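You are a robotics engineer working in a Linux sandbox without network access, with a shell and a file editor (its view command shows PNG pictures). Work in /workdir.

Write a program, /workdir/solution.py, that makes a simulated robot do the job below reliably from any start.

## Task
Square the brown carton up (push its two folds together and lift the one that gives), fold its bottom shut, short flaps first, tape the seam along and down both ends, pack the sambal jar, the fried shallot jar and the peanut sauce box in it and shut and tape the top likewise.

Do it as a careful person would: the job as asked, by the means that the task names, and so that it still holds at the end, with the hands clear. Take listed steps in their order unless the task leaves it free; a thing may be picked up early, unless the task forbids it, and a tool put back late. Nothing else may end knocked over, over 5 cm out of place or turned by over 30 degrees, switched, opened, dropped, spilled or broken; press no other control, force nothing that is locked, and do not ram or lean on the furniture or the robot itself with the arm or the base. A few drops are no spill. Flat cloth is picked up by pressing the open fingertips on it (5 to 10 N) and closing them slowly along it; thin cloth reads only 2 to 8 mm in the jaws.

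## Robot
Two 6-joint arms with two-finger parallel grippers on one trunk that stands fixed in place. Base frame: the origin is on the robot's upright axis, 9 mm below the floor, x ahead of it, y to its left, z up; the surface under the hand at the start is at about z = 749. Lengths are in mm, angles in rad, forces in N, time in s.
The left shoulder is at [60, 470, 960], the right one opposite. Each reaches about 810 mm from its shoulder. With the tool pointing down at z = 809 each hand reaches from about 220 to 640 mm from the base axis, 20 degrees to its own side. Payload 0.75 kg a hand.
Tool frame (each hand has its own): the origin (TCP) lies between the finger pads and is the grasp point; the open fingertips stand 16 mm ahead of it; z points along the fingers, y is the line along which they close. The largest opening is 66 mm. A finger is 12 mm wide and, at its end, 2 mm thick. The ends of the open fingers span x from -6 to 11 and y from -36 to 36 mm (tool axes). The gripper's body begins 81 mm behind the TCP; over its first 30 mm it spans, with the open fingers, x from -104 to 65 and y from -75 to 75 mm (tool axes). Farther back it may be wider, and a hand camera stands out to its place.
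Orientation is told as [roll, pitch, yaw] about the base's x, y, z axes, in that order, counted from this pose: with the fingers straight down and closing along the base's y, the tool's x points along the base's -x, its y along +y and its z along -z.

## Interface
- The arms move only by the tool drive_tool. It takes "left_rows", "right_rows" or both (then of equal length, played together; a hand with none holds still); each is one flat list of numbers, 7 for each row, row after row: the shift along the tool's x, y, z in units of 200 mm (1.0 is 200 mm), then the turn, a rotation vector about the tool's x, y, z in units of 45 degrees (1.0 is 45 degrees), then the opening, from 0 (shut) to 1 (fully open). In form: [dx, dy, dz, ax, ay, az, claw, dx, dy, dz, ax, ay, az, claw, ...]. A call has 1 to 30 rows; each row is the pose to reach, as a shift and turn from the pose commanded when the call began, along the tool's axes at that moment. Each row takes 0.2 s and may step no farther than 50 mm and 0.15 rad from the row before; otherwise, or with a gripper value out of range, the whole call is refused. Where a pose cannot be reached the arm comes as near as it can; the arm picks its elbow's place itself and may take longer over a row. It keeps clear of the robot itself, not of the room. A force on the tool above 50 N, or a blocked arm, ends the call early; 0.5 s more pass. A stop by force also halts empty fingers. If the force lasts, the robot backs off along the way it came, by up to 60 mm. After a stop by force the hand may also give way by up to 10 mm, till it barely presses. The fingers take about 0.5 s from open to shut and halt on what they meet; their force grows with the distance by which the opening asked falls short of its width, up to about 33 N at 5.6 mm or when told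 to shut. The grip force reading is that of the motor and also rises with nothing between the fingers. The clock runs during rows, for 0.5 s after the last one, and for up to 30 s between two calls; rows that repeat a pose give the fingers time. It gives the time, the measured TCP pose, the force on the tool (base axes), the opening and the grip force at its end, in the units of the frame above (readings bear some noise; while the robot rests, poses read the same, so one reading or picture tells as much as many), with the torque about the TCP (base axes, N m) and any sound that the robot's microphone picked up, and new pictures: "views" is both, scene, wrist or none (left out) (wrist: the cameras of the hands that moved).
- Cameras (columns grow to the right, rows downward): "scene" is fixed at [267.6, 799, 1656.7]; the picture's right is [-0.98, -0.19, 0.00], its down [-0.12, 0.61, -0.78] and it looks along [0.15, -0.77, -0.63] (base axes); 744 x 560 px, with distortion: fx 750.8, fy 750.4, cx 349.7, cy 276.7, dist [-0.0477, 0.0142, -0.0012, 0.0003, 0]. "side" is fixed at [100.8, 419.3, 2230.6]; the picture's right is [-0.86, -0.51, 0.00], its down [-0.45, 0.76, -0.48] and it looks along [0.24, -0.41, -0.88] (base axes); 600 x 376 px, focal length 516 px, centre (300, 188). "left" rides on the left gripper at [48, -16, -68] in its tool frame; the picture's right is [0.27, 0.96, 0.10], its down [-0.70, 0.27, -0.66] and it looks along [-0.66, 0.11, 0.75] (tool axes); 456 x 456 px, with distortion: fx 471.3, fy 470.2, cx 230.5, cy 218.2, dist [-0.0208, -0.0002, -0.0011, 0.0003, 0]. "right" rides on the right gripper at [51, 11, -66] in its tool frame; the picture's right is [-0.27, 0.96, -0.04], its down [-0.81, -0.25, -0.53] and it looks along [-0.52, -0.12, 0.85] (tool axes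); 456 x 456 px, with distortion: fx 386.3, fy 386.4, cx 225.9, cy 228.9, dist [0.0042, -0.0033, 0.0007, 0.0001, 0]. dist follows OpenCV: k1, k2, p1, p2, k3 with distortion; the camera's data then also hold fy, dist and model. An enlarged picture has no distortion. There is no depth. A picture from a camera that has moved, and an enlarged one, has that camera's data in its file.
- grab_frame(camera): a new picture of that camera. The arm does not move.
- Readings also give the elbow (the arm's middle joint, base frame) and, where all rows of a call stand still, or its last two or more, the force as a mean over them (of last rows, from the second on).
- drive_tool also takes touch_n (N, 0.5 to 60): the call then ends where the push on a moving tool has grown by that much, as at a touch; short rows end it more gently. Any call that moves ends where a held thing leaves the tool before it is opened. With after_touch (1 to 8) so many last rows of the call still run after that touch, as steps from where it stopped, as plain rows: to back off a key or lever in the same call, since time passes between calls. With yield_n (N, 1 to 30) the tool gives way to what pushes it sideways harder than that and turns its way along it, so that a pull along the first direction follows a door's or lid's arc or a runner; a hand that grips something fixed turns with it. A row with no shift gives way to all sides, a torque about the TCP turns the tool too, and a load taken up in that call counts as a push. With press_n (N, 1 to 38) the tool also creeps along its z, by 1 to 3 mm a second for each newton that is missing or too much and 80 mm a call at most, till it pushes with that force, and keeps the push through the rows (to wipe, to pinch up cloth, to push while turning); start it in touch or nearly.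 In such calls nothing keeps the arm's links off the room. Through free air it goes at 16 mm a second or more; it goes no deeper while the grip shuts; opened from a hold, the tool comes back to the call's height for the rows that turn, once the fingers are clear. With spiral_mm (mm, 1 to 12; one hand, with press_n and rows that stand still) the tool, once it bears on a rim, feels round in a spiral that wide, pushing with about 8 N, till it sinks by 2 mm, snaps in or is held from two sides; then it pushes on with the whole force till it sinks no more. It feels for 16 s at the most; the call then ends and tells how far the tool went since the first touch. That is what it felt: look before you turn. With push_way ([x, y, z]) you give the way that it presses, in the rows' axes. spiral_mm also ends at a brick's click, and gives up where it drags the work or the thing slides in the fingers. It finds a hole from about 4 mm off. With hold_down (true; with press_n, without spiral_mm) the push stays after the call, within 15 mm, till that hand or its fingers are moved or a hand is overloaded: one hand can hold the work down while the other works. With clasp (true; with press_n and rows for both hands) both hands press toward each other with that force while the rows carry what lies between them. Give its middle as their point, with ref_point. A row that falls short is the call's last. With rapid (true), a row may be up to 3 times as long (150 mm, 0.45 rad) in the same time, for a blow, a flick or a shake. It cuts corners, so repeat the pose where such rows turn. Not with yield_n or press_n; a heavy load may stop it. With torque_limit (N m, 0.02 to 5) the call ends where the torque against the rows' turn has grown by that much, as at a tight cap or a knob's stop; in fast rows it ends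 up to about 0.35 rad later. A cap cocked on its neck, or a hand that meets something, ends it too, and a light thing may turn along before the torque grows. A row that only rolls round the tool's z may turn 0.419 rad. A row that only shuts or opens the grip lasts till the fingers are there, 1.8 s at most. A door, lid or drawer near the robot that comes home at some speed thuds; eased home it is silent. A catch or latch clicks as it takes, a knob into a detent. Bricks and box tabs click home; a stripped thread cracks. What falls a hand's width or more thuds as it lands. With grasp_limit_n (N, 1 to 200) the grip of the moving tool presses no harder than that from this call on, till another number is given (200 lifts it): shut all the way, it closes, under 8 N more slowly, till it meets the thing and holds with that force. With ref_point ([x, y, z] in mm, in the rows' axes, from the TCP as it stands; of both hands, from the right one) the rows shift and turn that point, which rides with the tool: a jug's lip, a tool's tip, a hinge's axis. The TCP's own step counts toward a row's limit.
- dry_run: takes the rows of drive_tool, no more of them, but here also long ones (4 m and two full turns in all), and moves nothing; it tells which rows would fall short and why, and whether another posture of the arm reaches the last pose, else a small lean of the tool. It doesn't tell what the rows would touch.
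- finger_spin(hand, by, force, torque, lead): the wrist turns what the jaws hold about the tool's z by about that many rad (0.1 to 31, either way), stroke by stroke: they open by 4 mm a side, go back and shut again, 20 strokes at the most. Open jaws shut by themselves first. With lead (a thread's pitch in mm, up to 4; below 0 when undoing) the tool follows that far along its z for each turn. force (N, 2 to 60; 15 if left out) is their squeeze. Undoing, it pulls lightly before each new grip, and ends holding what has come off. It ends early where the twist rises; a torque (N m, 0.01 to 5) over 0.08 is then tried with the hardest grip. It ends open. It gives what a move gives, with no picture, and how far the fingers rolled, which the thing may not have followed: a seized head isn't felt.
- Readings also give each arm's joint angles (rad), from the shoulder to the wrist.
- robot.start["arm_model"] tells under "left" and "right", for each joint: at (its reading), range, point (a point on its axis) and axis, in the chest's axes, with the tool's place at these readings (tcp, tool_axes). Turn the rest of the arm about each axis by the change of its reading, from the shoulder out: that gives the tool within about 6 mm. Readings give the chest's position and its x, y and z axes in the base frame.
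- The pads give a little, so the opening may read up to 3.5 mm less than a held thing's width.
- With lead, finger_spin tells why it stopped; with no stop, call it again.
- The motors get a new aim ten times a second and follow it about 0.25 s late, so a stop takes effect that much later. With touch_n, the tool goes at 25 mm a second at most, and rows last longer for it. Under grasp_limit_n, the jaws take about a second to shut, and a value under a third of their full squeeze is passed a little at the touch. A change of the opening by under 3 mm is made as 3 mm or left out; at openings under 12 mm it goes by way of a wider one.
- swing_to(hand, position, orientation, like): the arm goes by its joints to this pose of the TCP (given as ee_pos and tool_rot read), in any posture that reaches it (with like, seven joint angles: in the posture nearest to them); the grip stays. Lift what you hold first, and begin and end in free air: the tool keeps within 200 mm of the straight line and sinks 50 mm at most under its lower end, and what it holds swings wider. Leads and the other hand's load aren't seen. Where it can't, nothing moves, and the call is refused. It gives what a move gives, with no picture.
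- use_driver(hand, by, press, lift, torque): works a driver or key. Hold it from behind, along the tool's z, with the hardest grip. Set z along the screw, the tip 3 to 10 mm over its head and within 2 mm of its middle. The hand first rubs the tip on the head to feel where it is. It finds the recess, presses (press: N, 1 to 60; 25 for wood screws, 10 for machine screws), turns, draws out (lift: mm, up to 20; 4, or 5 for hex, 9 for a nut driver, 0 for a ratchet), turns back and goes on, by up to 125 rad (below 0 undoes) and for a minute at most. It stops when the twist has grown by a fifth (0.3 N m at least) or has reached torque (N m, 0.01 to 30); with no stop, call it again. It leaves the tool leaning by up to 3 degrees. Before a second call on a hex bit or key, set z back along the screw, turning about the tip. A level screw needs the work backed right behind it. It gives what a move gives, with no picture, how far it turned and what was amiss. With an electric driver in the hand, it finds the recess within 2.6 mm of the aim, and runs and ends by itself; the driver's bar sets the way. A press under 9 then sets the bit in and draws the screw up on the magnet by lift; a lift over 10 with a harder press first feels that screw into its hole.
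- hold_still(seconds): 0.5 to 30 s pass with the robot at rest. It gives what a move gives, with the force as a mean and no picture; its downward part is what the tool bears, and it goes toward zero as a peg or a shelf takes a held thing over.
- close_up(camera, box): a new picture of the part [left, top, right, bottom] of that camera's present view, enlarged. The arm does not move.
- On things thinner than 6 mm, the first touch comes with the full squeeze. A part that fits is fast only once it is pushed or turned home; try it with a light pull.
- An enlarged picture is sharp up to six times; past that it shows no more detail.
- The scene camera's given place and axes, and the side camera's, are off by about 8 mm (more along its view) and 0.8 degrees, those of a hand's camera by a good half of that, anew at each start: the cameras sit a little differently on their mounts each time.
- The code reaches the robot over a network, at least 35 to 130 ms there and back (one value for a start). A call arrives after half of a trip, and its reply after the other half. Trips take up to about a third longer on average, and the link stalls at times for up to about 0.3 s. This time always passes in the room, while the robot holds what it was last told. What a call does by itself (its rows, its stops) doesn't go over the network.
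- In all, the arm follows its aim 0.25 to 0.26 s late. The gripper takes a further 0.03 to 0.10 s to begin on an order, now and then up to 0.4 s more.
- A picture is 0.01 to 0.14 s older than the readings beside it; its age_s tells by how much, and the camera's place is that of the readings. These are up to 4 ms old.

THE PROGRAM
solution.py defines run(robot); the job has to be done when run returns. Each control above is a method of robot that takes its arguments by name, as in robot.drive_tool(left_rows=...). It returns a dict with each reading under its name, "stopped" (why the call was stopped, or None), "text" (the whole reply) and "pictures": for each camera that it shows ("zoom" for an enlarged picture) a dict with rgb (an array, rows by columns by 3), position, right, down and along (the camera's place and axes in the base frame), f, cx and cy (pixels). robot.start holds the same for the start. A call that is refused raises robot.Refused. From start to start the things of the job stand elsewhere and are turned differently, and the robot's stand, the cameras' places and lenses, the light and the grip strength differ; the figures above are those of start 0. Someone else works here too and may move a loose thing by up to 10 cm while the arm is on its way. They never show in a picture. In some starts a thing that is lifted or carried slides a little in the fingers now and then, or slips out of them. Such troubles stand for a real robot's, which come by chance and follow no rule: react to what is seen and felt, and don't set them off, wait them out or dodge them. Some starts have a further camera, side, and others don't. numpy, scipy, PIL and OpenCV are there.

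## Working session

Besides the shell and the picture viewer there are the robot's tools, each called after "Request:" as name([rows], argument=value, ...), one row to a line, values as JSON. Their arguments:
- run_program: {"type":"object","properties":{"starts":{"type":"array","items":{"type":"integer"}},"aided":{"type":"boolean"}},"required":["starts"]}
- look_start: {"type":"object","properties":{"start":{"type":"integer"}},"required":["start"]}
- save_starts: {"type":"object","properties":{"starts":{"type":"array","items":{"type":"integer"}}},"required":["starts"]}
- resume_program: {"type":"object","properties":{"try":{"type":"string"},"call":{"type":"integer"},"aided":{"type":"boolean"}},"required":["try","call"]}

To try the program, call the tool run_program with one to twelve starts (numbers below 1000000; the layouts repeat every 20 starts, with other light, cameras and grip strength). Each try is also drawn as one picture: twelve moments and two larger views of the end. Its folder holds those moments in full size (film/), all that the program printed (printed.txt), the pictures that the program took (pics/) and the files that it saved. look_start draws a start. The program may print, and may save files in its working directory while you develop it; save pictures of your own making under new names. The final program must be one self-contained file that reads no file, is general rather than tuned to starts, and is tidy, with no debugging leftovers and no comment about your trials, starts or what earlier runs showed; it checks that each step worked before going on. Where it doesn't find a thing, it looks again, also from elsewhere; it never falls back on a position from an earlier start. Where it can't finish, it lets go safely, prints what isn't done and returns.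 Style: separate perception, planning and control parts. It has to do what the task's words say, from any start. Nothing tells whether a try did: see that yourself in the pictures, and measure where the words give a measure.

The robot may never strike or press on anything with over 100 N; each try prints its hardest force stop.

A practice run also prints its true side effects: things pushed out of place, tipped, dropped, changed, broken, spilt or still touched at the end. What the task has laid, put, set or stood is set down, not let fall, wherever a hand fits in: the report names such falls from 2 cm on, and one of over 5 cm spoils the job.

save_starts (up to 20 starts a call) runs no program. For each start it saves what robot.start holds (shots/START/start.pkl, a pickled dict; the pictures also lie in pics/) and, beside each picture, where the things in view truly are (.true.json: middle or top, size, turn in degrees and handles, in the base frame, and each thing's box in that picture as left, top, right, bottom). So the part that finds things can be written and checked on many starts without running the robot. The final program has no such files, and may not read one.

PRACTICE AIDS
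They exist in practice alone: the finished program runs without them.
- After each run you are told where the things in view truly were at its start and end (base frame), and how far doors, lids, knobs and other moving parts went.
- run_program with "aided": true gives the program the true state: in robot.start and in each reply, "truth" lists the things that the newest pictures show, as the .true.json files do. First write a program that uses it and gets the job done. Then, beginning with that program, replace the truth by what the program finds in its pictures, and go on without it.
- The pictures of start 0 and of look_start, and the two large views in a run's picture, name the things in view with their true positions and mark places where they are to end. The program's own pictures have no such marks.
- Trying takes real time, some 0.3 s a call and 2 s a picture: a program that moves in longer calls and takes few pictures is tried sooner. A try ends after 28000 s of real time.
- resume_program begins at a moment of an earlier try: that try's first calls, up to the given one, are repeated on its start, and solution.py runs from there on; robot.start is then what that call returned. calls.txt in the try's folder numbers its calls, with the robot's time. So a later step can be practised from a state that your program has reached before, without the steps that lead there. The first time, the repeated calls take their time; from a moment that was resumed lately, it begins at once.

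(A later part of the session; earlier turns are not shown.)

```bash
cd /workdir && ls && wc -l src/* && cat b.sh && cat exp/real.py && cat tmp/mock.py
```

```text
__pycache__
b.sh
exp
g.sh
l.sh
ls.sh
mk.sh
mont.py
old
pics
runs
shots
solution.py
src
start0
t.sh
tmp
   168 src/a_geometry.py
   183 src/b_kinematics.py
   241 src/c_control.py
   247 src/d_vision.py
    91 src/dev.py
   287 src/e2_wire.py
    67 src/e2x_table.py
   114 src/e_calib.py
   145 src/f_model.py
   176 src/g_route.py
   189 src/h2_eyes.py
   296 src/h_plan.py
   402 src/i_skills.py
   170 src/j_job.py
  2776 total
#!/bin/bash
# b.sh harness.py [resume state path or -] [stop step]
cd /workdir; R=None; [ -n "$2" ] && [ "$2" != - ] && R="'$2'"; echo "RESUME=$R; STOP=${3:-None}" > tmp/cfg.py
cat src/a_geometry.py src/b_kinematics.py src/c_control.py src/f_model.py src/d_vision.py src/e_calib.py src/e2*.py src/g_route.py src/h_plan.py src/h2*.py src/i_skills.py src/j_job.py src/dev.py tmp/cfg.py $1 2>/dev/null > solution.py; python3 -m py_compile solution.py
def note(eyes,kind,V,*more):
    tap=eyes.rig.robot; keep(f'see{tap.n:03}_{kind}',dict(views=V,scene=eyes.scene,off=getattr(eyes,'off',np.eye(4)),truth=tap.truth,true=tap.K,more=more,n=tap.n))
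def terr(eyes,t):
    tap=eyes.rig.robot; off=getattr(eyes,'off',np.eye(4))
    if t is None: return 'NONE'
    if not tap.truth: return ints(t.pose[:3,3])
    if isinstance(t,Carton): K=tap.K; return f'e{ints((t.pose-off@K.pose)[:3,3])} y{deg(wrap(heading(t.pose[:,0])-heading(K.pose[:,0]))):.0f} s{deg(t.skew-K.skew):.0f} f{ints(deg(t.flaps[0]-K.flaps[0]))}'
    return min((ints(t.pose[:2,3]-apply(off,g['centre'])[:2]) for n,g in tap.truth.items() if n in GOODS+('red tape gun',)),key=lambda s:norm(vec(*eval(s))))
def spy(eyes):
    G=globals(); tap=eyes.rig.robot; last=[0]; su=surest
    def s2(sight,things,enough): r=su(sight,things,enough); last[0]=max([sight.agreement(t) for t in things]+[0]); return r
    G['surest']=s2
    fr=find_roller
    def fr2(v,g):
        r=fr(v,g); D=true_gun_in_hand(tap); note(eyes,'roller',[v],g,D); print(f'  [{tap.n}] roller',r,D and ints(apply(D[0],Gun.ROLLER)-Gun.ROLLER),f='see.txt'); return r
    G['find_roller']=fr2
    def wrapf(name):
        f=G[name]
        def g(*a,**k):
            a=(*a,*k.values())
            V=a[0].views if name=='find_near' else a[1] if name=='calibrate' else a[0]; t0=time.process_time()
            if name not in('find_jars','find_box','find_gun') or eyes.scene.corner is not None: note(eyes,name[5:],V,*(a[1:] if name!='calibrate' else (a[0],a[2])),*([a[0].others] if name=='find_near' else []))
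            r=f(*a); dt=time.process_time()-t0; cams=''.join(v.camera[0 if v.camera in HANDS else 1] for v in V)
            if name=='calibrate':
                if tap.truth: eyes.off=shift(r[0][:3,3]-(tap.K.base(tap.truth['sambal jar']['foot_top_z'][0])@shift(70,0,0))[:3,3])
                print('calibrated',len(r[1]),len(V),ints(getattr(eyes,'off',np.eye(4))[:3,3]))
            elif name!='find_fixtures': print(f'  [{tap.n}] {name} {cams} {type(a[1]).__name__[:4]} {last[0]:.2f}',[terr(eyes,t) for t in (r if isinstance(r,list) else [r])],f'{dt:.0f}s',f='see.txt')
            return r
        G[name]=g
    for name in('calibrate','find_near','find_jars','find_box','find_gun','find_carton','find_fixtures'): wrapf(name)
def run(robot):
    tap=Tap(robot)
    if RESUME: job,i,tap.n,T=fetch('/workdir/runs/'+RESUME,tap); tap.truth={**T,**{k:dict(t,n=tap.n) for k,t in tap.truth.items()}}; job.rig.reading=robot.start; tap.K=tap.K or job.scene.carton
    else: job,i=Job(tap),0
    tap.rig=job.rig; spy(job.eyes)
    for i,(name,done,act) in list(enumerate(job.steps()))[i:STOP]:
        t0=time.time(); n0=tap.n; s0=len(job.rig.sounds)
        def logged():
            keep(f'state{tap.n}',(job,i,tap.n,tap.truth))
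            try: act()
            except Trouble as e: print(f'  @{tap.n}',[(f.name,f.lineno) for f in traceback.extract_tb(e.__traceback__)[2:5]],cstate(tap)); raise
        try: job.achieve(name,done,logged)
        except Exception as e:
            print(f'{n0}-{tap.n} {name} FAILED',repr(e),[(f.name,f.lineno) for f in traceback.extract_tb(e.__traceback__)[2:]],cstate(tap)); keep('fail',(job,i,tap.n,tap.truth))
            for c in job.eyes.cameras.wide: tap.grab_frame(camera=c)
            return
        S=job.rig.sounds
        print(f'{n0}-{tap.n} {act.__name__} {time.time()-t0:.0f}s',cstate(tap) if 1<i<11 else '',things(tap) if i in(8,) else '',f"rips {S.count('rip')} snaps {S.count('snap')}" if 'tape its' in name else '')
"""offline dry run with a perfect robot and a world that follows the plans: python3 tmp/mock.py RUN/stateN.pkl ..."""
exec(open('/workdir/tmp/t2.py').read()); os.chdir('/tmp/mock')
Rig.joints=lambda s,h: s.drives[h].goal
Rig.opening=lambda s,h: s.drives[h].claw*66 or s.w.get(h,0)
def _grip(s,h,force=200): s.drives[h].claw=0; s.w[h]=21 if force==200 else 44; return s.w[h]
def _open(s,h,o): s.drives[h].claw=o/66; s.w[h]=0
Rig.grip=_grip; Rig.open=_open; Rig.w={}
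Rig.lag=lambda s,h: vec(0,0,4*('depth' in sys._getframe(1).f_locals))
class R:
    Refused=KeyError
    def __getattr__(s,n): return lambda **k: dict(stopped=None,text='',heard='rip')
Eyes._confirm=lambda s,n,t,v:t
for n in('find_box','find_jars','find_gun','find_packed','find_carton'): setattr(Eyes,n,lambda *a:None)
Eyes.check_hold=lambda s,*a:Gun.GRASP
Eyes._overview=lambda *a:[]; Cameras.take=lambda *a:None
def mock(job,a=0,b=None):
    for name,done,act in job.steps()[a:b]:
        try:
            for k in range(4):
                if not done(): act()
            assert done()
        except Exception as e: return f'FAIL {name} {e!r} {[(f.name,f.lineno) for f in traceback.extract_tb(e.__traceback__)[1:]]}'
    return 'ok'
if __name__=='__main__':
  for path in sys.argv[1:]:
    job,i,n,T=fetch('/workdir/runs/'+path,R()); t0=time.time(); print(path,mock(job,i),round(time.time()-t0))
```

```bash
cd /workdir && cat src/i_skills.py
```

```text
# ======================================================================================
# Control: the skills
# ======================================================================================

class Skills:
    """What the hands do to the things. Each skill begins and ends with empty hands in free air."""

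    def __init__(self, rig, eyes):
        self.rig, self.eyes, self.scene = rig, eyes, eyes.scene

    def space(self, hand, *but, opening=OPENING):
        """What a hand has to keep clear of while it works on some things."""
        other = OTHER[hand]
        return Space(self.rig, hand, self.scene.boxes(*but), self.rig.arms[other].joints(REST[other]), opening)

    def begin(self, hand, reach, opening=None, speed=220.):
        """Bring a hand to the first pose of a reach."""
        require(reach.rating > 0, f"the {hand} hand cannot reach its work")
        if opening is not None:
            self.rig.open(hand, opening)
        travel(self.rig, hand, reach.posture, self.scene.boxes(), speed)

    def begin_at_carton(self, hand, poses, opening):
        self.begin(hand, best_reach(self.space(hand, "carton", *self.scene.packed, opening=opening), [poses]), opening)

    def back_off(self):
        """After a mishap, stop pushing, let go and draw the hands back from whatever they are near."""
        rig, self.scene.in_hand = self.rig, None
        with contextlib.suppress(Trouble):
            rig.relax(*HANDS)
        for hand in HANDS:
            with contextlib.suppress(Trouble):
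                if rig.drives[hand].held is not None or 1 < rig.opening(hand) < 30:
                    rig.release(hand, max(44, min(rig.opening(hand) + 14, OPENING)))
                if Space(rig, hand, self.scene.boxes()).clearance(rig.drives[hand].goal) < 20:
                    rig.move_by(hand, 30 * UP - 60 * rig.goal(hand)[:3, 2], 60)

    # ---- The goods

    def pull_box(self):
        """Draw the box, which neither hand can grasp where it is, nearer."""
        rig, scene = self.rig, self.scene
        hand, reach, there = plan_pull(scene, {h: self.space(h, BOX) for h in HANDS}, scene.goods[BOX])
        self.eyes.rest(OTHER[hand])
        self.begin(hand, reach, OPENING)
        rig.settle(hand)
        self.eyes.check_good(BOX, hand)
        rig.move({hand: reach.poses[1]}, 40, opening=24)
        rig.press({hand: -7 * UP})
        rig.move({hand: reach.poses[2]}, 50)
        rig.relax(hand)
        scene.goods[BOX] = there
        rig.move_by(hand, 60 * UP)

    def carry(self, plan):
        """Take a good by one reach and set it down by another; where that fails, set it back."""
        rig, scene, name = self.rig, self.scene, plan.there.name
        hand, pick, put = plan.hand, plan.pick, plan.put
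        require(put.rating > 0, f"the {name} cannot be set down where it should")
        planned = scene.goods[name].pose
        self.begin(hand, pick, OPENING)
        rig.move({hand: pick.poses[1]}, settle=True)
        good = self.eyes.check_good(name, hand)
        above, _, hover, grasp = (good.pose @ inv(planned) @ pose for pose in pick.poses)
        rig.move({hand: [hover, grasp]}, 50)
        width = rig.grip(hand, 20 if good.round else 15)
        rig.take(hand, good.spheres(), .2, good.box().pose[:3, 3], good.pose[:3, 3])
        require(.6 * good.size[1] < width < good.size[1] + 8, f"the fingers missed the {name}")
        rig.move({hand: above})
        require(rig.holds(hand), f"the {name} slipped from the fingers")
        lifted, scene.in_hand = rig.drives[hand].goal, name
        try:
            self.begin(hand, put, speed=160)
            self.set_down(hand, put.poses, replace(good, pose=plan.there.pose))
        finally:
            if rig.holds(hand):
                rig.move({hand: shift(max(0, put.poses[0][2, 3] - rig.goal(hand)[2, 3]) * UP) @ rig.goal(hand)})
                travel(rig, hand, lifted, scene.boxes(), 160)
                self.set_down(hand, [above, hover, grasp], good)

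    def set_down(self, hand, poses, good):
        """Lower a held good through some poses till it is felt to be borne, let go and go back."""
        rig = self.rig
        rig.settle(hand)
        for pose in [*poses[1:-1], shift(14 * UP) @ poses[-1]]:
            rig.move({hand: pose}, 90)
            require(rig.holds(hand), f"the {good.name} slipped from the fingers")
            require(rig.lag(hand)[2] < 9, f"the {good.name} meets something on its way down")
        hanging = rig.lag(hand)[2]
        for depth in (4, 9, 14):
            if rig.lag(hand)[2] < hanging + 3:
                rig.move({hand: shift(-depth * UP) @ poses[-1]}, 30)
        require(rig.lag(hand)[2] >= hanging + 3, f"nothing bears the {good.name}")
        rig.release(hand, min(rig.opening(hand) + 14, OPENING))
        self.scene.goods[good.name], self.scene.in_hand = good, None
        rig.move({hand: poses[-2::-1]}, 120)

    # ---- The flat carton

    def drag_carton(self):
        """Slide the flat carton under the fingertips to where it is squared up."""
        rig, way = self.rig, plan_drag(self.scene)
        holds = [tips_at(vec(0, 0, 10 + 6 * np.sin(tilt)), aim(lean(Y, tilt), y=side * X))
                 for tilt in rad([0, 14]) for side in (-1, 1)]
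        reach = best_reach(self.space("right", "carton"),
                           [[shift(40 * UP) @ way[0] @ hold, *[pose @ hold for pose in way]] for hold in holds], 8)
        self.begin("right", reach, OPENING)
        rig.settle("right")
        self.eyes.check_carton("right")
        rig.move({"right": reach.poses[1]}, 40)
        rig.press({"right": -8 * UP})
        rig.move({"right": reach.poses[2:]}, 70)
        self.scene.carton = Carton.lying(station(SQUARING, self.scene.table), self.scene.carton.skew)
        rig.relax("right")
        rig.move_by("right", 70 * UP)

    def square_carton(self):
        """Push the folds together, lift the right one and lay the tube over till its creases keep it square."""
        rig, base = self.rig, self.scene.carton.base(self.scene.table)
        length = base[:3, 0]

        def low(place, height):
            return scoop_pose(base, place, height, lean(-X, rad(45)))

        def swung(angle, toward, rise=2.6):
            return scoop_pose(base, hinge + 140 * np.cos(rad(angle)), rise + 140 * np.sin(rad(angle)), toward)

        stop = [stop_pose(base, rad(tilt)) for tilt in (24, 32, 42, 50, 50)]
        self.begin_at_carton("left", [shift(40 * UP) @ stop[0]], OPENING)
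        self.begin_at_carton("right", [low(262, 40)], OPENING)
        rig.settle(*HANDS)
        self.eyes.check_carton(*HANDS)
        rig.move({"left": stop[0], "right": low(262, 1.4)}, 40)
        rig.press({"left": -10 * UP, "right": -5 * UP})
        base = shift(np.clip(rig.lag("right")[2], -4, 4) * UP) @ base
        rig.move({"right": low(262, 16)}, 40, push={"right": 0 * UP})
        rig.move({"right": low(252, 7.5)}, 40, settle=True)
        rig.move({"right": low(234, 7.5)}, 30)
        hinge = 94 + rig.lag("right") @ length
        for angle, force in ((3, 10), (6, 14), (12, 13), (20, 9), (32, 5)):
            rig.move({"right": swung(angle, lean(-X, rad(45)))}, 40, push={"right": -force * length})
        for (angle, force, tilt), pose in zip(((50, 3, 35), (70, 2, 22), (85, 2, 12), (98, 2, 5)), stop[1:]):
            rig.move({"left": pose, "right": swung(angle, lean(-X, rad(tilt)))}, 50,
                     push={"left": -4 * UP, "right": -force * length})
        rig.move({"right": swung(98, -UP)}, 50, push={"right": -2 * length - 10 * UP})
        rig.relax("left")
        rig.move_by("left", 150 * UP - 130 * length)
        over = [swung(angle, lean(Y, rad(15)), 6) for angle in np.linspace(100, 133, 6)]
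        rig.move({"right": over[1:]}, 50, push={"right": -length - 4 * UP})
        rig.wait(12)
        rig.move({"right": over[::-1]}, 50, push={"right": -2 * UP})
        rig.move({"right": swung(96, lean(Y, rad(15)), 26)}, 50, push={"right": 0 * UP})
        rig.move_by("right", 50 * UP)
        self.scene.carton = Carton.lying(self.scene.carton.base(self.scene.table), 0.)

    # ---- The squared carton

    def clasp_carton(self, goal, rolls, lift, hold, force=8.):
        """Take the carton by its short walls between both hands and set it down at a pose."""
        rig, start = self.rig, self.scene.carton.pose
        spaces = {h: self.space(h, "carton", *self.scene.packed, opening=60) for h in HANDS}
        plan = plan_clasp(spaces, start, goal, rolls, lift, *hold)

        def part(index):
            return {h: plan[h].poses[index] for h in HANDS}

        def squeeze(pose):
            return {h: -force * END[h] * pose[:3, 0] for h in HANDS}

        for hand in HANDS:
            self.begin(hand, plan[hand], 60)
        rig.settle(*HANDS)
        self.eyes.check_carton(*HANDS)
        rig.move(part(1), 40)
        rig.press(squeeze(start))
        rig.move(part(2), 60)
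        rig.move(part(slice(3, -3)), 80, push=squeeze(goal))
        rig.move(part(-3), 50)
        self.scene.carton = replace(self.scene.carton, pose=goal)
        rig.relax(*HANDS)
        rig.move(part(slice(-2, None)), 60)

    def shift_carton(self, goal):
        """Carry the empty carton to a pose, or slide the full one there."""
        if self.scene.packed:
            self.clasp_carton(goal, [0], 0, (Y, 20 * UP), 11)
        else:
            self.clasp_carton(goal, [0], 15, (Y, (20 if self.scene.carton.shut(LOWER) else 5) * UP))

    def fold_flaps(self):
        """Fold the upper short flaps in and the long ones over them, and hold those down till their creases set.

        Short flaps that are let go spring up and block the long ones. So each hand holds one
        down with a finger while its other finger brings the far long flap over it.
        """
        rig, carton = self.rig, self.scene.carton
        length = carton.pose[:3, 0]

        def straddle(hand, keys):
            return [straddle_pose(carton, hand, place, rad(roll), opening) for place, roll, opening in keys]

        def both(keys, inward, down):
            rig.move({h: straddle(h, keys) for h in HANDS}, 40, opening=keys[-1][2],
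                     push={h: -END[h] * inward * length - down * UP for h in HANDS})

        def short(*arc):
            return [(on_short_flap(rad(angle), lever), 12, OPENING) for angle, lever in arc]

        def withdraw(hand):
            rig.move({hand: straddle(hand, [(held, 78, 60)])}, 40, opening=60, push={hand: -5 * UP})
            rig.move({hand: straddle(hand, [((84, 8), 78, 60)])}, 30, push={hand: 0 * UP})
            rig.move({hand: straddle(hand, [((135, 22), 78, 60), ((150, 90), 60, 60)])}, 80)

        def lay_flat(hand, side, first, offset, toward):
            angles = np.linspace(first, np.pi / 2, int((np.pi / 2 - first) / .3) + 2)
            clear = 22 + 30 * max(0, -np.sin(first))
            ways = []
            for R in (aim(toward, x=-UP), aim(toward, x=UP)):
                near = flap_poses(carton, side, [first], (clear, offset, 56), R)[0]
                ways.append([near @ shift(-45 * UP), near, *flap_poses(carton, side, angles, (6, offset, 50), R)])
            reach = best_reach(self.space(hand, "carton", *self.scene.packed, opening=0), ways)
            self.begin(hand, reach, 0)
            rig.settle(hand)
            rig.move({hand: reach.poses[1:3]}, 60)
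            for pose, angle in zip(reach.poses[3:], angles[1:]):
                rig.move({hand: pose}, 60, push={hand: -3 * carton.flap(side, angle)[:3, 0]})
            rig.press({hand: -11 * UP})

        held, first = (74, -4), [((135, 40), 12, OPENING)]
        for hand in HANDS:
            self.begin_at_carton(hand, straddle(hand, first + [(held, 12, OPENING), (held, 78, 42)]), OPENING)
        rig.settle(*HANDS)
        self.eyes.check_carton(*HANDS)
        both(short((0, 45)), 0, 0)
        both(short((20, 45)), 3.5, 1)
        both(short((35, 43), (50, 40)), 3, 3.5)
        both(short((65, 36), (80, 30), (100, 26)), -1, 9)
        both([(held, 43, OPENING)], 0, 10)
        both([(held, 66, 56)], 0, 11)
        both([(held, 78, 42)], 0, 11)
        near_flap = carton.flaps[UPPER, NEAR]
        carton.flaps[UPPER] = rad(90), rad(52), rad(90), near_flap
        rig.press({"right": -14 * UP})
        withdraw("left")
        lay_flat("left", NEAR, near_flap, 0, lean(along(rad(45)), rad(42)))
        carton.flaps[UPPER, NEAR] = rad(90)
        withdraw("right")
        carton.flaps[UPPER, FAR] = rad(30)
        lay_flat("right", FAR, rad(30), -45, lean(along(rad(190)), rad(42)))
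        rig.wait(12)
        rig.move({h: flap_poses(carton, side, rad([75, 60, 45]), (8, offset, 50), inv(carton.pose)[:3, :3] @ rig.goal(h)[:3, :3])
                  for h, side, offset in (("left", NEAR, 0), ("right", FAR, -45))}, 40, push={h: 0 * UP for h in HANDS})
        rig.move({h: shift(50 * UP + 40 * END[h] * length) @ rig.goal(h) for h in HANDS})
        carton.flaps[UPPER] = rad([88, 52, 88, 52])

    def open_near_flap(self):
        """Bend the near long flap outward to let a hand in, holding the carton by the far one."""
        rig, carton = self.rig, self.scene.carton
        pinch = flap_poses(carton, FAR, [carton.flaps[UPPER, FAR]], (0, 15, 26), aim(lean(X, rad(20)), y=Y))[0]
        first, R = carton.flaps[UPPER, NEAR], aim(lean(-X, rad(35)), y=-Y)
        angles = np.linspace(first, rad(-100), 7)
        outside = shift(-OPENING / 2 * carton.pose[:3, 1])
        inside, *arc = (outside @ pose for pose in flap_poses(carton, NEAR, [first], (-20, 5, 55), R)
                        + flap_poses(carton, NEAR, angles, (-3, 5, 55), R))
        self.begin_at_carton("left", [shift(75 * UP) @ pinch, pinch], 50)
        self.begin_at_carton("right", [shift(45 * UP) @ inside, *arc], OPENING)
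        rig.settle(*HANDS)
        self.eyes.check_carton(*HANDS)
        rig.move({"left": pinch, "right": inside}, 70)
        rig.grip("left")
        rig.move({"left": pinch, "right": arc[0]}, 50, push={"left": -6 * UP})
        for pose, angle in zip(arc[1:], angles[1:]):
            force = 3.5 * carton.flap(NEAR, angle)[:3, 0]
            rig.move({"left": pinch, "right": pose}, 50, push={"left": -6 * UP - level(force), "right": force})
        rig.wait(10)
        rig.move({"left": [pinch] * 4, "right": arc[-2:-6:-1]}, 50, push={"left": -3 * UP, "right": 0 * UP})
        rig.release("left", 50)
        rig.move({h: shift(80 * UP) @ rig.goal(h) for h in HANDS})
        carton.flaps[UPPER, NEAR] = rad(-58)

    # ---- The tape gun

    def grip_gun(self, reach, mass):
        """Shut the right hand on the gun's handle, by a reach that was planned for the gun as last seen."""
        rig, scene = self.rig, self.scene
        self.begin("right", reach, 44)
        rig.settle("right")
        gun = self.eyes.check_gun()
        if scene.gun_home is None:
            scene.gun_home = gun.pose
        rig.move({"right": [shift(z * UP) @ gun.pose @ Gun.GRASP for z in (50, 0)]}, 50)
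        width = rig.grip("right")
        rig.take("right", gun.spheres(), mass, *apply(gun.pose, [Gun.BALANCE, Gun.ROLLER]))
        require(15 < width < 28, "the fingers missed the gun's handle")
        scene.in_hand = "gun"

    def leave_gun(self, pose):
        self.rig.release("right", 44)
        self.scene.gun, self.scene.in_hand = Gun(pose), None
        self.rig.move_by("right", 80 * UP)

    def slide_gun(self, goal):
        """Slide the gun over the table to a pose."""
        way = [blend(self.scene.gun.pose, goal, t) @ Gun.GRASP for t in np.linspace(0, 1, 5)]
        self.grip_gun(best_reach(self.space("right", "gun", opening=44), [[shift(70 * UP) @ way[0], *way]]), 0)
        self.rig.move({"right": way[1:]}, 80)
        self.leave_gun(goal)

    def tape_seam(self):
        """Pick the gun up till it hangs from the right hand, tape the upper seam and lay the gun down again."""
        rig, scene = self.rig, self.scene
        lift = plan_gun_lift(self.space("right", "gun", opening=44), scene.gun, scene.table)
        self.grip_gun(lift, Gun.MASS)
        rig.move({"right": lift.poses[2:]}, 90)
        require(rig.holds("right"), "the gun slipped from the fingers")
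        hanging = rig.drives["right"].goal
        try:
            return self.run_tape()
        except Trouble:
            rig.relax(*HANDS)
            for hand in HANDS:
                with contextlib.suppress(Trouble):
                    rig.move_by(hand, 60 * UP, 60)
            raise
        finally:
            if rig.holds("right"):
                travel(rig, "right", hanging, scene.boxes(), 150)
                rig.move({"right": lift.poses[:0:-1]}, 80)
                self.leave_gun(lift.poses[1] @ inv(Gun.GRASP))

    def run_tape(self):
        """With the gun in hand, tape up the right end, along the seam and down the left end, and cut the tape.

        Tells whether one whole strip was heard to come off the roll.
        """
        rig, scene, carton = self.rig, self.scene, self.scene.carton
        length, grasp = carton.pose[:3, 0], Gun.GRASP
        wall, top = Carton.OUTER[[0, 2]] + Gun.ROLLER_RADIUS

        def poses(*keys):
            hold = grasp @ spin(2, -rig.twist("right"))
            return [taping_pose(carton, place, height, rad(pitch)) @ hold for place, height, pitch in keys]

        def roller():
            gun = rig.tool("right") @ spin(2, rig.twist("right")) @ inv(grasp)
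            return apply(inv(carton.pose) @ gun, Gun.ROLLER)[[0, 2]]

        def hop(*keys):
            """The roller would catch in the notch at a corner, so it goes round through the air."""
            rig.move({"right": poses(keys[0])}, 40, push={"right": 0 * UP})
            rig.move({"right": poses(*keys[1:])}, 70, settle=True)

        def lay(first, last, toward, force):
            """Roll from key to key; more slowly and harder where no tape is heard to come off the roll. Tells whether it did."""
            first, way = vec(*first), np.subtract(last, first)
            span, gone, misses, rips = norm(way[:2]), 0, 0, rig.sounds.count("rip")
            rig.move({"right": poses(first)}, 30)
            while misses < 8:
                rig.move({"right": poses(first + way * gone / span)}, 30, push={"right": force * toward})
                gone = max(gone, (roller() - first[:2]) @ way[:2] / span)
                if rig.sounds.count("rip") == rips:
                    gone, misses, force = gone + 1.5, misses + 1, force + .4
                elif gone > span - 7:
                    return True
                else:
                    gone, misses, rips = min(gone + 20, span), 0, rig.sounds.count("rip")
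            return False

        rig.sounds = ""
        self.begin_at_carton("left", [astride_pose(carton, 55), astride_pose(carton, 0)], OPENING)
        rig.settle("left")
        self.eyes.check_carton("left")
        rig.move({"left": astride_pose(carton, 0)}, 40, push={"left": -14 * UP})
        carton.flaps[UPPER] = np.pi / 2
        way = poses((wall + 15, top + 5, -8), (wall + 15, 0, -8), (0, top, -8), (-wall, top, -57), (-wall, 3, -57))
        self.begin("right", best_reach(self.space("right", "carton", *scene.packed, opening=22), [way]), speed=150)
        rig.settle("right")
        grasp = self.eyes.check_hold()
        rig.move({"right": poses((wall + 15, 0, -8))}, 70, settle=True)
        require(lay((wall, 0, -8), (wall, 39, -8), -length, 4), "the tape does not take on the right end")
        hop((wall + 10, 42, -8), (wall + 6, top, -8), (wall - 5, top + 12, -4), (92, top + 11, -4))
        require(lay((92, top, -4), (10, top, -7), -UP, 7), "the tape does not take on the seam")
        rig.move({"left": astride_pose(carton, 12)}, 30, push={"left": 0 * UP})
        rig.move_by("left", 60 * UP - 40 * length)
        self.begin_at_carton("left", [steadying_pose(carton, 33), steadying_pose(carton, 0)], 0)
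        rig.settle("left")
        rig.move({"left": steadying_pose(carton, 0)}, 40)
        rig.press({"left": -15 * UP})
        require(lay((-10, top, -7), (-96, top, -10), -UP, 7), "the tape does not take on the seam")
        hop((-94, top + 13, -10), (-105, top + 15, -55), (-wall - 10, top + 6, -57), (-wall - 10, 43, -57))
        whole = lay((-wall, 43, -57), (-wall, 0, -57), length, 4)
        cuts, height = rig.sounds.count("snap"), roller()[1]
        for step, pitch in enumerate((-48, -41, -34, -27, -20)):
            rig.move({"right": poses((-wall, height - step, pitch))}, 30, push={"right": 4 * length})
            if rig.sounds.count("snap") > cuts:
                break
        rig.move({"right": poses((-wall - 14, height, -35))}, 30, push={"right": 0 * UP})
        rig.move({"right": poses((-wall - 30, 130, -25))})
        rig.relax("left")
        rig.move({"left": steadying_pose(carton, 70)})
        return whole and not cuts
```

```bash
cd /workdir && cat src/j_job.py src/h_plan.py
```

```text
# ======================================================================================
# The job
# ======================================================================================

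class Job:
    TRIES = 6

    def __init__(self, robot):
        self.rig = Rig(robot)
        self.eyes = Eyes(self.rig)
        self.scene, self.skills = self.eyes.scene, Skills(self.rig, self.eyes)
        self.seams = 0

    def steps(self):
        """Each step's name, the test that tells whether it is done, and what does it."""
        scene = self.scene
        return [("find the things", lambda: scene.corner is not None, self.survey),
                ("set the goods aside", lambda: not plan_parking(scene, self.rig.arms["left"]), self.set_goods_aside),
                ("square the carton up", lambda: abs(scene.carton.skew) < rad(14), self.square_up),
                ("stand it bottom up", lambda: scene.carton.standing(), self.turn_bottom_up),
                ("fold its bottom shut", lambda: scene.carton.folded(), self.fold),
                ("tape its bottom", lambda: self.seams > 0, self.tape),
                ("stand it upright", lambda: scene.carton.shut(LOWER), self.turn_upright),
                ("open its top", lambda: scene.carton.flaps[UPPER, NEAR] < rad(-30), self.open_up),
                ("pack the jars and the box", lambda: not scene.loose_goods(), self.pack),
                ("fold its top shut", lambda: scene.carton.folded(), self.fold),
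                ("tape its top", lambda: self.seams > 1, self.tape),
                ("put the tape gun back", lambda: close_to(scene.gun.pose, scene.gun_home, 25, 15), self.put_gun_back),
                ("take the hands clear", lambda: all(close_to(self.rig.tool(h), REST[h], 50, 30) for h in HANDS), self.stand_clear)]

    def achieve(self, name, done, act):
        for _ in range(self.TRIES):
            if done():
                return
            try:
                act()
            except Trouble as trouble:
                print(f"Trying to {name}: {trouble}")
                self.skills.back_off()
                if self.scene.corner is not None:
                    self.eyes.review()
        require(done(), f"{self.TRIES} tries to {name} failed")

    def survey(self):
        for hand in HANDS:
            self.rig.restart(hand)
        self.eyes.survey()

    def set_goods_aside(self):
        """Move the goods out of the work zone and to the left hand, which packs them."""
        scene, skills = self.scene, self.skills
        self.eyes.rest("right")
        for there in plan_parking(scene, self.rig.arms["left"]):
            plan = plan_carry(skills.space("left", there.name), scene.goods[there.name], there)
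            for _ in range(2):
                if plan.rating < .12:
                    self.bring_nearer(there.name)
                    plan = plan_carry(skills.space("left", there.name), scene.goods[there.name], there)
            skills.carry(plan)
        self.eyes.find_goods()

    def bring_nearer(self, name):
        """Bring a good that the left hand cannot grasp toward it."""
        good, space = self.scene.goods[name], self.skills.space("right", name)
        plans = (plan_carry(space, good, there) for there in handover_spots(self.scene, good))
        plan = next((plan for plan in plans if plan.rating > .12), None)
        self.eyes.rest("left")
        if plan:
            self.skills.carry(plan)
            self.eyes.rest("right")
        else:
            require(name == BOX, f"neither hand reaches the {name}")
            self.skills.pull_box()
            self.eyes.rest("right")
            self.eyes.find_box()

    def set_gun_aside(self):
        goal = plan_gun_aside(self.scene)
        if not close_to(goal, self.scene.gun.pose, 15, 10):
            self.skills.slide_gun(goal)
            self.eyes.find_gun()

    def bring_carton(self, place, distance=25, degrees=9):
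        """See to it that the carton is near a place."""
        scene = self.scene
        self.set_gun_aside()
        for _ in range(4):
            if close_to(scene.carton.base(0), station(place, 0), distance, degrees):
                return
            if scene.carton.skew > rad(70):
                self.eyes.rest("left")
                self.skills.drag_carton()
            else:
                self.skills.shift_carton(station(place, 0) @ inv(scene.carton.base(0)) @ scene.carton.pose)
            self.eyes.find_carton()
        raise Trouble("the carton does not get to its place")

    def square_up(self):
        self.bring_carton(SQUARING)
        self.skills.square_carton()
        self.eyes.find_carton()

    def turn_bottom_up(self):
        self.skills.clasp_carton(station(FOLDING, self.scene.table + Carton.RIM), [-np.pi / 2], 40, (UP, 10 * Y))
        self.eyes.find_carton()

    def fold(self):
        self.bring_carton(FOLDING)
        self.skills.fold_flaps()
        self.eyes.find_carton()

    def tape(self):
        self.bring_carton(TAPING, 14, 4)
        heard_whole = self.skills.tape_seam()
        self.eyes.find_gun()
        self.eyes.find_carton()
        require(self.scene.carton.shut(UPPER), "the tape does not hold the flaps down")
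        require(heard_whole or self.eyes.check_tape(), "the tape has a gap")
        self.seams += 1

    def turn_upright(self):
        self.set_gun_aside()
        goal = station(FOLDING, self.scene.table + Carton.OUTER[2]) @ spin(0, np.pi)
        self.skills.clasp_carton(goal, [np.pi, -np.pi], 40, (Y, -15 * UP))
        self.scene.carton = self.scene.carton.turned_over()
        self.eyes.find_carton()

    def open_up(self):
        self.bring_carton(FOLDING)
        self.skills.open_near_flap()
        self.eyes.find_carton()

    def pack(self):
        scene = self.scene
        for name, slot in zip((BOX, *JARS), (0, 1, -1)):
            if name not in scene.packed:
                self.bring_carton(FOLDING)
                self.eyes.rest("right")
                plan = plan_packing(self.skills.space("left", name, opening=56), scene.carton, scene.goods[name], slot)
                if plan.pick.rating < .05:
                    self.set_goods_aside()
                    return
                self.skills.carry(plan)
                self.eyes.find_packed(name)
                scene.packed.append(name)
                self.eyes.find_carton()

    def put_gun_back(self):
        self.bring_carton(FOLDING)
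        self.skills.slide_gun(self.scene.gun_home)
        self.eyes.find_gun()

    def stand_clear(self):
        self.eyes.rest(*HANDS)


def run(robot):
    job = Job(robot)
    steps = job.steps()
    try:
        while steps:
            job.achieve(*steps[0])
            del steps[0]
        print("Done: the carton is packed and taped shut.")
    except (Trouble, robot.Refused) as trouble:
        print(f"Giving up, as {trouble}. Not done: {', '.join(name for name, _, _ in steps)}.")
        with contextlib.suppress(Trouble, robot.Refused):
            job.skills.back_off()
            job.stand_clear()

# ======================================================================================
# Planning: where things go
# ======================================================================================

# Places (x, y, heading) for the carton at which both arms reach all that a step needs.
SQUARING, FOLDING, TAPING = (420, -45, rad(-85)), (420, 15, rad(-88)), (412, -60, rad(-64))
GUN_AT_EASE = (430, -590, rad(20))
REST = {hand: frame(TOOL_DOWN, (300, -640 * END[hand], 1060)) for hand in HANDS}


def station(place, z):
    return planar(*place[:2], z, place[2])


def work_zone(table):
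    """Boxes round what the carton and the hands sweep low over the table."""
    spans = [(SQUARING, (-245, -125, 0), (250, 125, 200)), (SQUARING, (0, -35, 0), (385, 35, 200)),
             (FOLDING, (-165, -140, 0), (165, 125, 200)), (FOLDING, (-232, -78, 55), (232, 78, 200)),
             (FOLDING, (-230, -35, 0), (230, 35, 200)), (FOLDING, (-365, -32, 62), (365, 32, 200)),
             (TAPING, (-125, -90, 0), (125, 90, 200)), (TAPING, (-285, -30, 0), (285, 30, 200))]
    return [Box.spanning(low, high, station(place, table)) for place, low, high in spans]


def room_round(box, boxes):
    """How far a box is from some others."""
    grid = np.meshgrid(*[np.linspace(-h, h, int(h / 12) + 2) for h in box.half])
    points = apply(box.pose, np.stack(grid, -1).reshape(-1, 3))
    return min(other.distance(points).min() for other in boxes)


def spots(scene, good, boxes, xs, ys):
    """Poses on the bare table for a good, each with the room that it has there."""
    boxes = boxes + scene.boxes("table", good.name)
    for x, y, yaw in itertools.product(xs, ys, (0,) if good.round else (0, np.pi / 2)):
        there = replace(good, pose=planar(x, y, scene.table, yaw))
        spheres = there.spheres()
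        to_edge = (inside(scene.corner, spheres[:, :3]) - spheres[:, 3]).min()
        if to_edge > 0:
            yield min(to_edge + 5, room_round(there.box(), boxes)), there


def plan_parking(scene, arm):
    """The goods that have to be moved, at places out of the work zone where an arm reaches them straight from above."""
    zone, options = work_zone(scene.table), []
    for good in scene.loose_goods():
        found = [(min(room_round(good.box(), zone) + 10, 40), good)]
        found += [(min(room, 30) - norm(there.pose[:3, 3] - good.pose[:3, 3]) / 200, there)
                  for room, there in spots(scene, good, zone, range(280, 620, 16), range(120, 480, 16))]
        found = [(room, there) for room, there in found
                 if abs(norm(level(there.pose[:3, 3] - arm.shoulder)) - 410) < 140 + 12 * (there is good)]
        options.append(sorted(found, key=lambda option: -option[0])[:160])
    require(all(options), "there is no room to set the goods aside")
    rooms = list(np.ix_(*[[room for room, _ in found] for found in options]))
    spheres = [np.array([there.spheres() for _, there in found]) for found in options]
    for i, j in itertools.combinations(range(len(options)), 2):
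        a, b = spheres[i][:, None, :, None], spheres[j][None, :, None]
        between = (norm(a[..., :2] - b[..., :2]) - a[..., 3] - b[..., 3]).min((2, 3))
        between -= 0 if options[i][0][1].round and options[j][0][1].round else 15
        rooms.append(np.minimum(between, 32).reshape(np.broadcast_shapes(rooms[i].shape, rooms[j].shape)))
    moves = sum(np.ix_(*[[float(there is not scene.goods[there.name]) for _, there in found] for found in options]))
    worth = -5 * np.log(sum(np.exp(-room / 5) for room in rooms)) - 4 * moves
    places = [found[k][1] for found, k in zip(options, np.unravel_index(worth.argmax(), worth.shape))]
    return sorted((there for there in places if there is not scene.goods[there.name]),
                  key=lambda there: (not there.round, norm(scene.goods[there.name].pose[:3, 3] - arm.shoulder)))


def handover_spots(scene, good):
    """The best places between both arms for a good that only one of them reaches."""
    found = sorted(spots(scene, good, [], range(330, 540, 24), range(-60, 130, 24)),
                   key=lambda spot: norm(spot[1].pose[:2, 3] - (400, 20)) / 10 - min(spot[0], 40))
    return [there for room, there in found[:6] if room > 5]


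def plan_gun_aside(scene):
    """The nearest pose toward the right arm's side at which the gun is out of the work zone."""
    poses = [blend(scene.gun.pose, station(GUN_AT_EASE, scene.table), t) for t in (0, .4, .6, .8, 1)]
    zone = work_zone(scene.table)
    return max(poses, key=lambda pose: min(15, *(room_round(box, zone) for box in Gun(pose).boxes())))


def plan_drag(scene):
    """Poses of the flat carton's middle on its way to where it is squared up, turning it where there is room.

    It turns with the fingertips only while it slides, so a short way is drawn out into loops.
    """
    start, goal = scene.carton.base(scene.table), station(SQUARING, scene.table)
    middle, boxes = shift(BLANK.OFFSET * X), scene.boxes("table", "carton")
    distance, angle = gap(start @ middle, goal @ middle)
    loops = max(0, int(np.ceil((400 * angle - distance) / 110)))

    def way(lateness):
        return [frame(blend(start, goal, t ** lateness)[:3, :3],
                      blend(start @ middle, goal @ middle, t)[:3, 3] + 18 * (along(np.pi * (2 * loops * t + .5)) - Y))
                for t in np.linspace(0, 1, 9 + 8 * loops)]

    def room(poses):
        return sum(min(20, room_round(Box(pose, vec(*BLANK.HALF, 10)), boxes)) for pose in poses)

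    return max(map(way, (1, 3, .5)), key=room)


# ======================================================================================
# Planning: how the hands take hold and move
# ======================================================================================

@dataclass
class Reach:
    """Tool poses for one hand, how well its arm goes through them, and its posture at the first."""
    rating: float
    posture: np.ndarray
    poses: list


def best_reach(space, ways, room=20.):
    return max((Reach(*space.rate(poses, room), poses) for poses in ways), key=lambda reach: reach.rating)


def grasp_of(good, yaw, tilt):
    """Tool pose round a good's top, with the fingers swung by a tilt toward a direction of its frame."""
    depth = (14 if good.round else 19) * (1 - tilt / 6)
    return good.pose @ spin(2, yaw) @ tips_at(vec(5 * np.sin(tilt), 0, good.size[2] - depth), aim(lean(X, tilt), y=Y))


def plan_grasp(space, good, tilt, look=True):
    """The way down to a good: from high above it, perhaps by a pose to look from, by just above it, to round it."""
    outward = heading(good.pose[:3, 3] - space.arm.shoulder) - heading(good.pose[:, 0])
    yaws = outward + rad([0, 30, -30, 60, -60, 90, -90, 135, -135]) if good.round else wrap(vec(0, np.pi) - outward) + outward
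    grasps = [grasp_of(good, yaw, tilt) for yaw in sorted(yaws, key=lambda yaw: abs(yaw - outward))]
    ways = [[shift(z * UP) @ grasp for z in (110, 42, 0)] for grasp in grasps]
    return best_reach(space, [[above, *[hover @ shift(20 * X)] * look, hover, grasp] for above, hover, grasp in ways], 15)


@dataclass
class Carry:
    """The ways of a hand down to a good and to a new place for it, and the good as it is to stand there."""
    hand: str
    pick: Reach
    put: Reach
    there: Good

    @property
    def rating(self):
        return min(self.pick.rating, self.put.rating)


def plan_carry(space, good, there):
    plans = {tilt: Carry(space.arm.hand, plan_grasp(space, good, tilt), plan_grasp(space, there, tilt, look=False), there)
             for tilt in rad([0, 20, 40, 55])}
    return plans[max(plans, key=lambda tilt: plans[tilt].rating * (1 - tilt / 2))]


def plan_pull(scene, spaces, good):
    """A hand, its reach and the outcome for drawing a far box nearer under the fingertips; lengthwise, so that it does not tip."""
    plans, top = [], apply(good.pose, good.size[2] * UP)
    for step in (along(angle) for angle in rad(np.arange(105, 256, 15))):
        places = [replace(good, pose=shift(distance * step) @ good.pose) for distance in (35, 70, 110)]
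        room = min(room_round(place.box(), scene.boxes("table", good.name)) for place in places)
        for (hand, space), tilt in itertools.product(spaces.items(), rad([35, 48, 60])):
            R = aim(lean(top - space.arm.shoulder, tilt), x=-UP)
            touch = tips_at(top - 6 * R[:, 0], R)
            reach = best_reach(space, [[shift(50 * UP) @ touch, touch, shift(110 * step) @ touch]], 15)
            worth = min(reach.rating, .4, room / 30) * (abs(step @ good.pose[:3, 0]) - step[0])
            plans.append((worth, hand, reach, places[-1]))
    return max(plans, key=lambda plan: plan[0])[1:]


def plan_packing(space, carton, good, slot):
    """How the left hand carries a good into the carton.

    The box stands across the middle (slot 0), a jar at each end (slots -1 and 1). The hand's
    wide parts stay over the side whose flap is bent open.
    """
    inner = Carton.HALF[0] - Carton.BOARD / 2
    place = (slot * (inner - max(good.size[0] / 2, 28) - 5), -18) if slot else (0, -12)
    floor = 2 * Carton.BOARD - Carton.OUTER[2]
    there = replace(good, pose=carton.pose @ planar(*place, floor, heading(slot * X if slot else -Y)))
    plans = []
    for tilt in rad([15, 22, 30] if slot > 0 else [0]):
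        grasp, inward = grasp_of(there, 0, tilt), -(slot or 1) * carton.pose[:3, 0]
        way = [shift(z * UP + d * inward) @ grasp for z, d in ((188, 22 if slot else 55), (90, 22), (55, 0), (0, 0))]
        plans.append(Carry("left", plan_grasp(space, good, tilt), best_reach(space, [way], 4), there))
    return max(plans, key=lambda plan: plan.rating)


def stop_pose(base, tilt, height=0.):
    """The left hand with its fingertips' edges at the flat carton's left fold."""
    R = aim(lean(X, tilt), x=-X)
    return base @ tips_at(vec(-114, 0, height) - 6 * R[:, 0], R)


def scoop_pose(base, place, height, toward):
    """The right hand, pointing in a direction, with its outer fingertip at a place along the flat carton."""
    R = aim(toward, x=-Y)
    return base @ tips_at(vec(place, 0, height) + OPENING / 2 * R[:, 1], R)


def turning_path(start, goal, roll, lift):
    """Poses of the carton from one to another, lifted and rolled about its length by an angle on the way."""
    top = max(start[2, 3], goal[2, 3]) + lift
    raised = [shift((top - pose[2, 3]) * UP) @ pose for pose in (start, goal @ spin(0, -roll))]
    shares = np.linspace(0, 1, 3 + int(abs(roll) / .3))
    return [start, *[blend(*raised, t) @ spin(0, t * roll) for t in shares], goal]


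def clasp_poses(hand, path, line, offset):
    """Tool poses that bring the open fingertips to a short wall of the carton, keep them there along its path, and leave.

    The fingertips lie along a line, at an offset from the wall's middle (both in the carton's
    frame). The hand rocks about that line, so that at either end it comes from a little above,
    or else from its own arm's side. From farther above it would slip.
    """
    inward = -END[hand] * X

    def rock(pose):
        toward = heading(pose[:3, :3] @ inward)
        aside = np.clip(wrap(END[hand] * rad(75) - toward), -.2, .2)
        wish = pose[:3, :3].T @ lean(along(toward + aside), rad(81))
        return np.arctan2(np.cross(inward, wish) @ line, inward @ wish)

    rocks = np.linspace(rock(path[0]), rock(path[-1]), len(path) - 2)
    poses = [pose @ tips_at(offset - (Carton.OUTER[0] + 6 * abs(np.sin(r))) * inward, expm(r * line) @ aim(inward, y=line))
             for pose, r in zip(path, [rocks[0], *rocks, rocks[-1]])]
    come, leave = (END[hand] * pose[:3, 0] for pose in (path[0], path[-1]))
    return [shift(22 * come + 10 * UP) @ poses[0], *poses, shift(12 * leave) @ poses[-1], shift(35 * leave + 50 * UP) @ poses[-1]]


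def plan_clasp(spaces, start, goal, rolls, lift, line, offset):
    """Each hand's reach for carrying the carton between both, with the best of some rolls."""
    plans = []
    for roll in rolls:
        path = turning_path(start, goal, roll, lift)
        plans.append({h: best_reach(spaces[h], [clasp_poses(h, path, way, offset) for way in (line, -line)], 8) for h in HANDS})
    return max(plans, key=lambda plan: min(reach.rating for reach in plan.values()))


def straddle_pose(carton, hand, place, roll, opening):
    """A hand with its lower fingertip over a short flap and its upper finger outside the far long flap.

    place is that fingertip's distance from the carton's middle and its height over the long flaps' hinges.
    """
    end, pitch = END[hand], rad(32)
    across = np.cos(roll) * Y + np.sin(roll) * vec(-end * np.sin(pitch), 0, np.cos(pitch))
    lower = vec(end * place[0], 28, Carton.HINGE[1] + place[1])
    return carton.pose @ tips_at(lower + across * (opening / 2 + 1), aim(lean(-end * X, np.pi / 2 - pitch), y=end * across))


def on_short_flap(angle, lever):
    """The place of a fingertip on a short flap's outer face."""
    return 100 - lever * np.sin(angle) + 5 * np.cos(angle), -3.8 + lever * np.cos(angle) + 5 * np.sin(angle)


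def flap_poses(carton, side, angles, point, R):
    """Tool poses (axes R in the carton's frame) with the fingertips at a point of a flap's frame as it turns."""
    return [tips_at(apply(carton.flap(side, angle), point), carton.pose[:3, :3] @ R) for angle in angles]


def astride_pose(carton, height):
    """The left hand with one fingertip on each long flap."""
    return carton.pose @ tips_at(vec(-55, 0, 53.6 + height), aim(lean(X, rad(30)), x=-X))


def steadying_pose(carton, height):
    """The left hand on the shut carton's far edge, beside the gun's way."""
    return carton.pose @ tips_at(vec(-70, 58 + height / 2, 53.6 + height),
                                 aim(lean(along(rad(-50)), rad(60)), x=-UP)) @ spin(2, rad(270))


def taping_pose(carton, place, height, pitch):
    """Tool pose that hangs the gun over the seam, with its roller's axis at a place along the carton and a height."""
    R = np.c_[-UP, X, -Y] @ spin(2, -pitch)[:3, :3]
    return carton.pose @ frame(R, vec(place, 0, height) - R @ Gun.ROLLER)


def gun_lift(gun, table, ease):
    """Poses of the gun from lying to hanging from its handle.

    Lifted flat it would tip in the fingers, so it is first slid toward where the arm is at
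    ease, and stood up on its roll's rim.
    """
    spot = blend(gun.pose, station(GUN_AT_EASE, table), ease)

    def rolled(angle, height):
        return shift(height * UP) @ spot @ about(Gun.ROLL + Gun.ROLL_RADIUS * Y, -rad(angle) * X)

    return [gun.pose, *map(rolled, (0, 20, 45, 70, 85), (0, -3, -3, -1, 60)),
            rolled(90, 170) @ about(Gun.GRASP[:3, 3], rad(60) * UP)]


def plan_gun_lift(space, gun, table):
    """The way down to the gun and on with it until it hangs."""
    reaches = []
    for ease in (0, .35, .7, 1):
        poses = [pose @ Gun.GRASP for pose in gun_lift(gun, table, ease)]
        reaches.append(best_reach(space, [[shift(70 * UP) @ poses[0], *poses]], 15))
    return max(reaches, key=lambda reach: min(reach.rating, .6))
```

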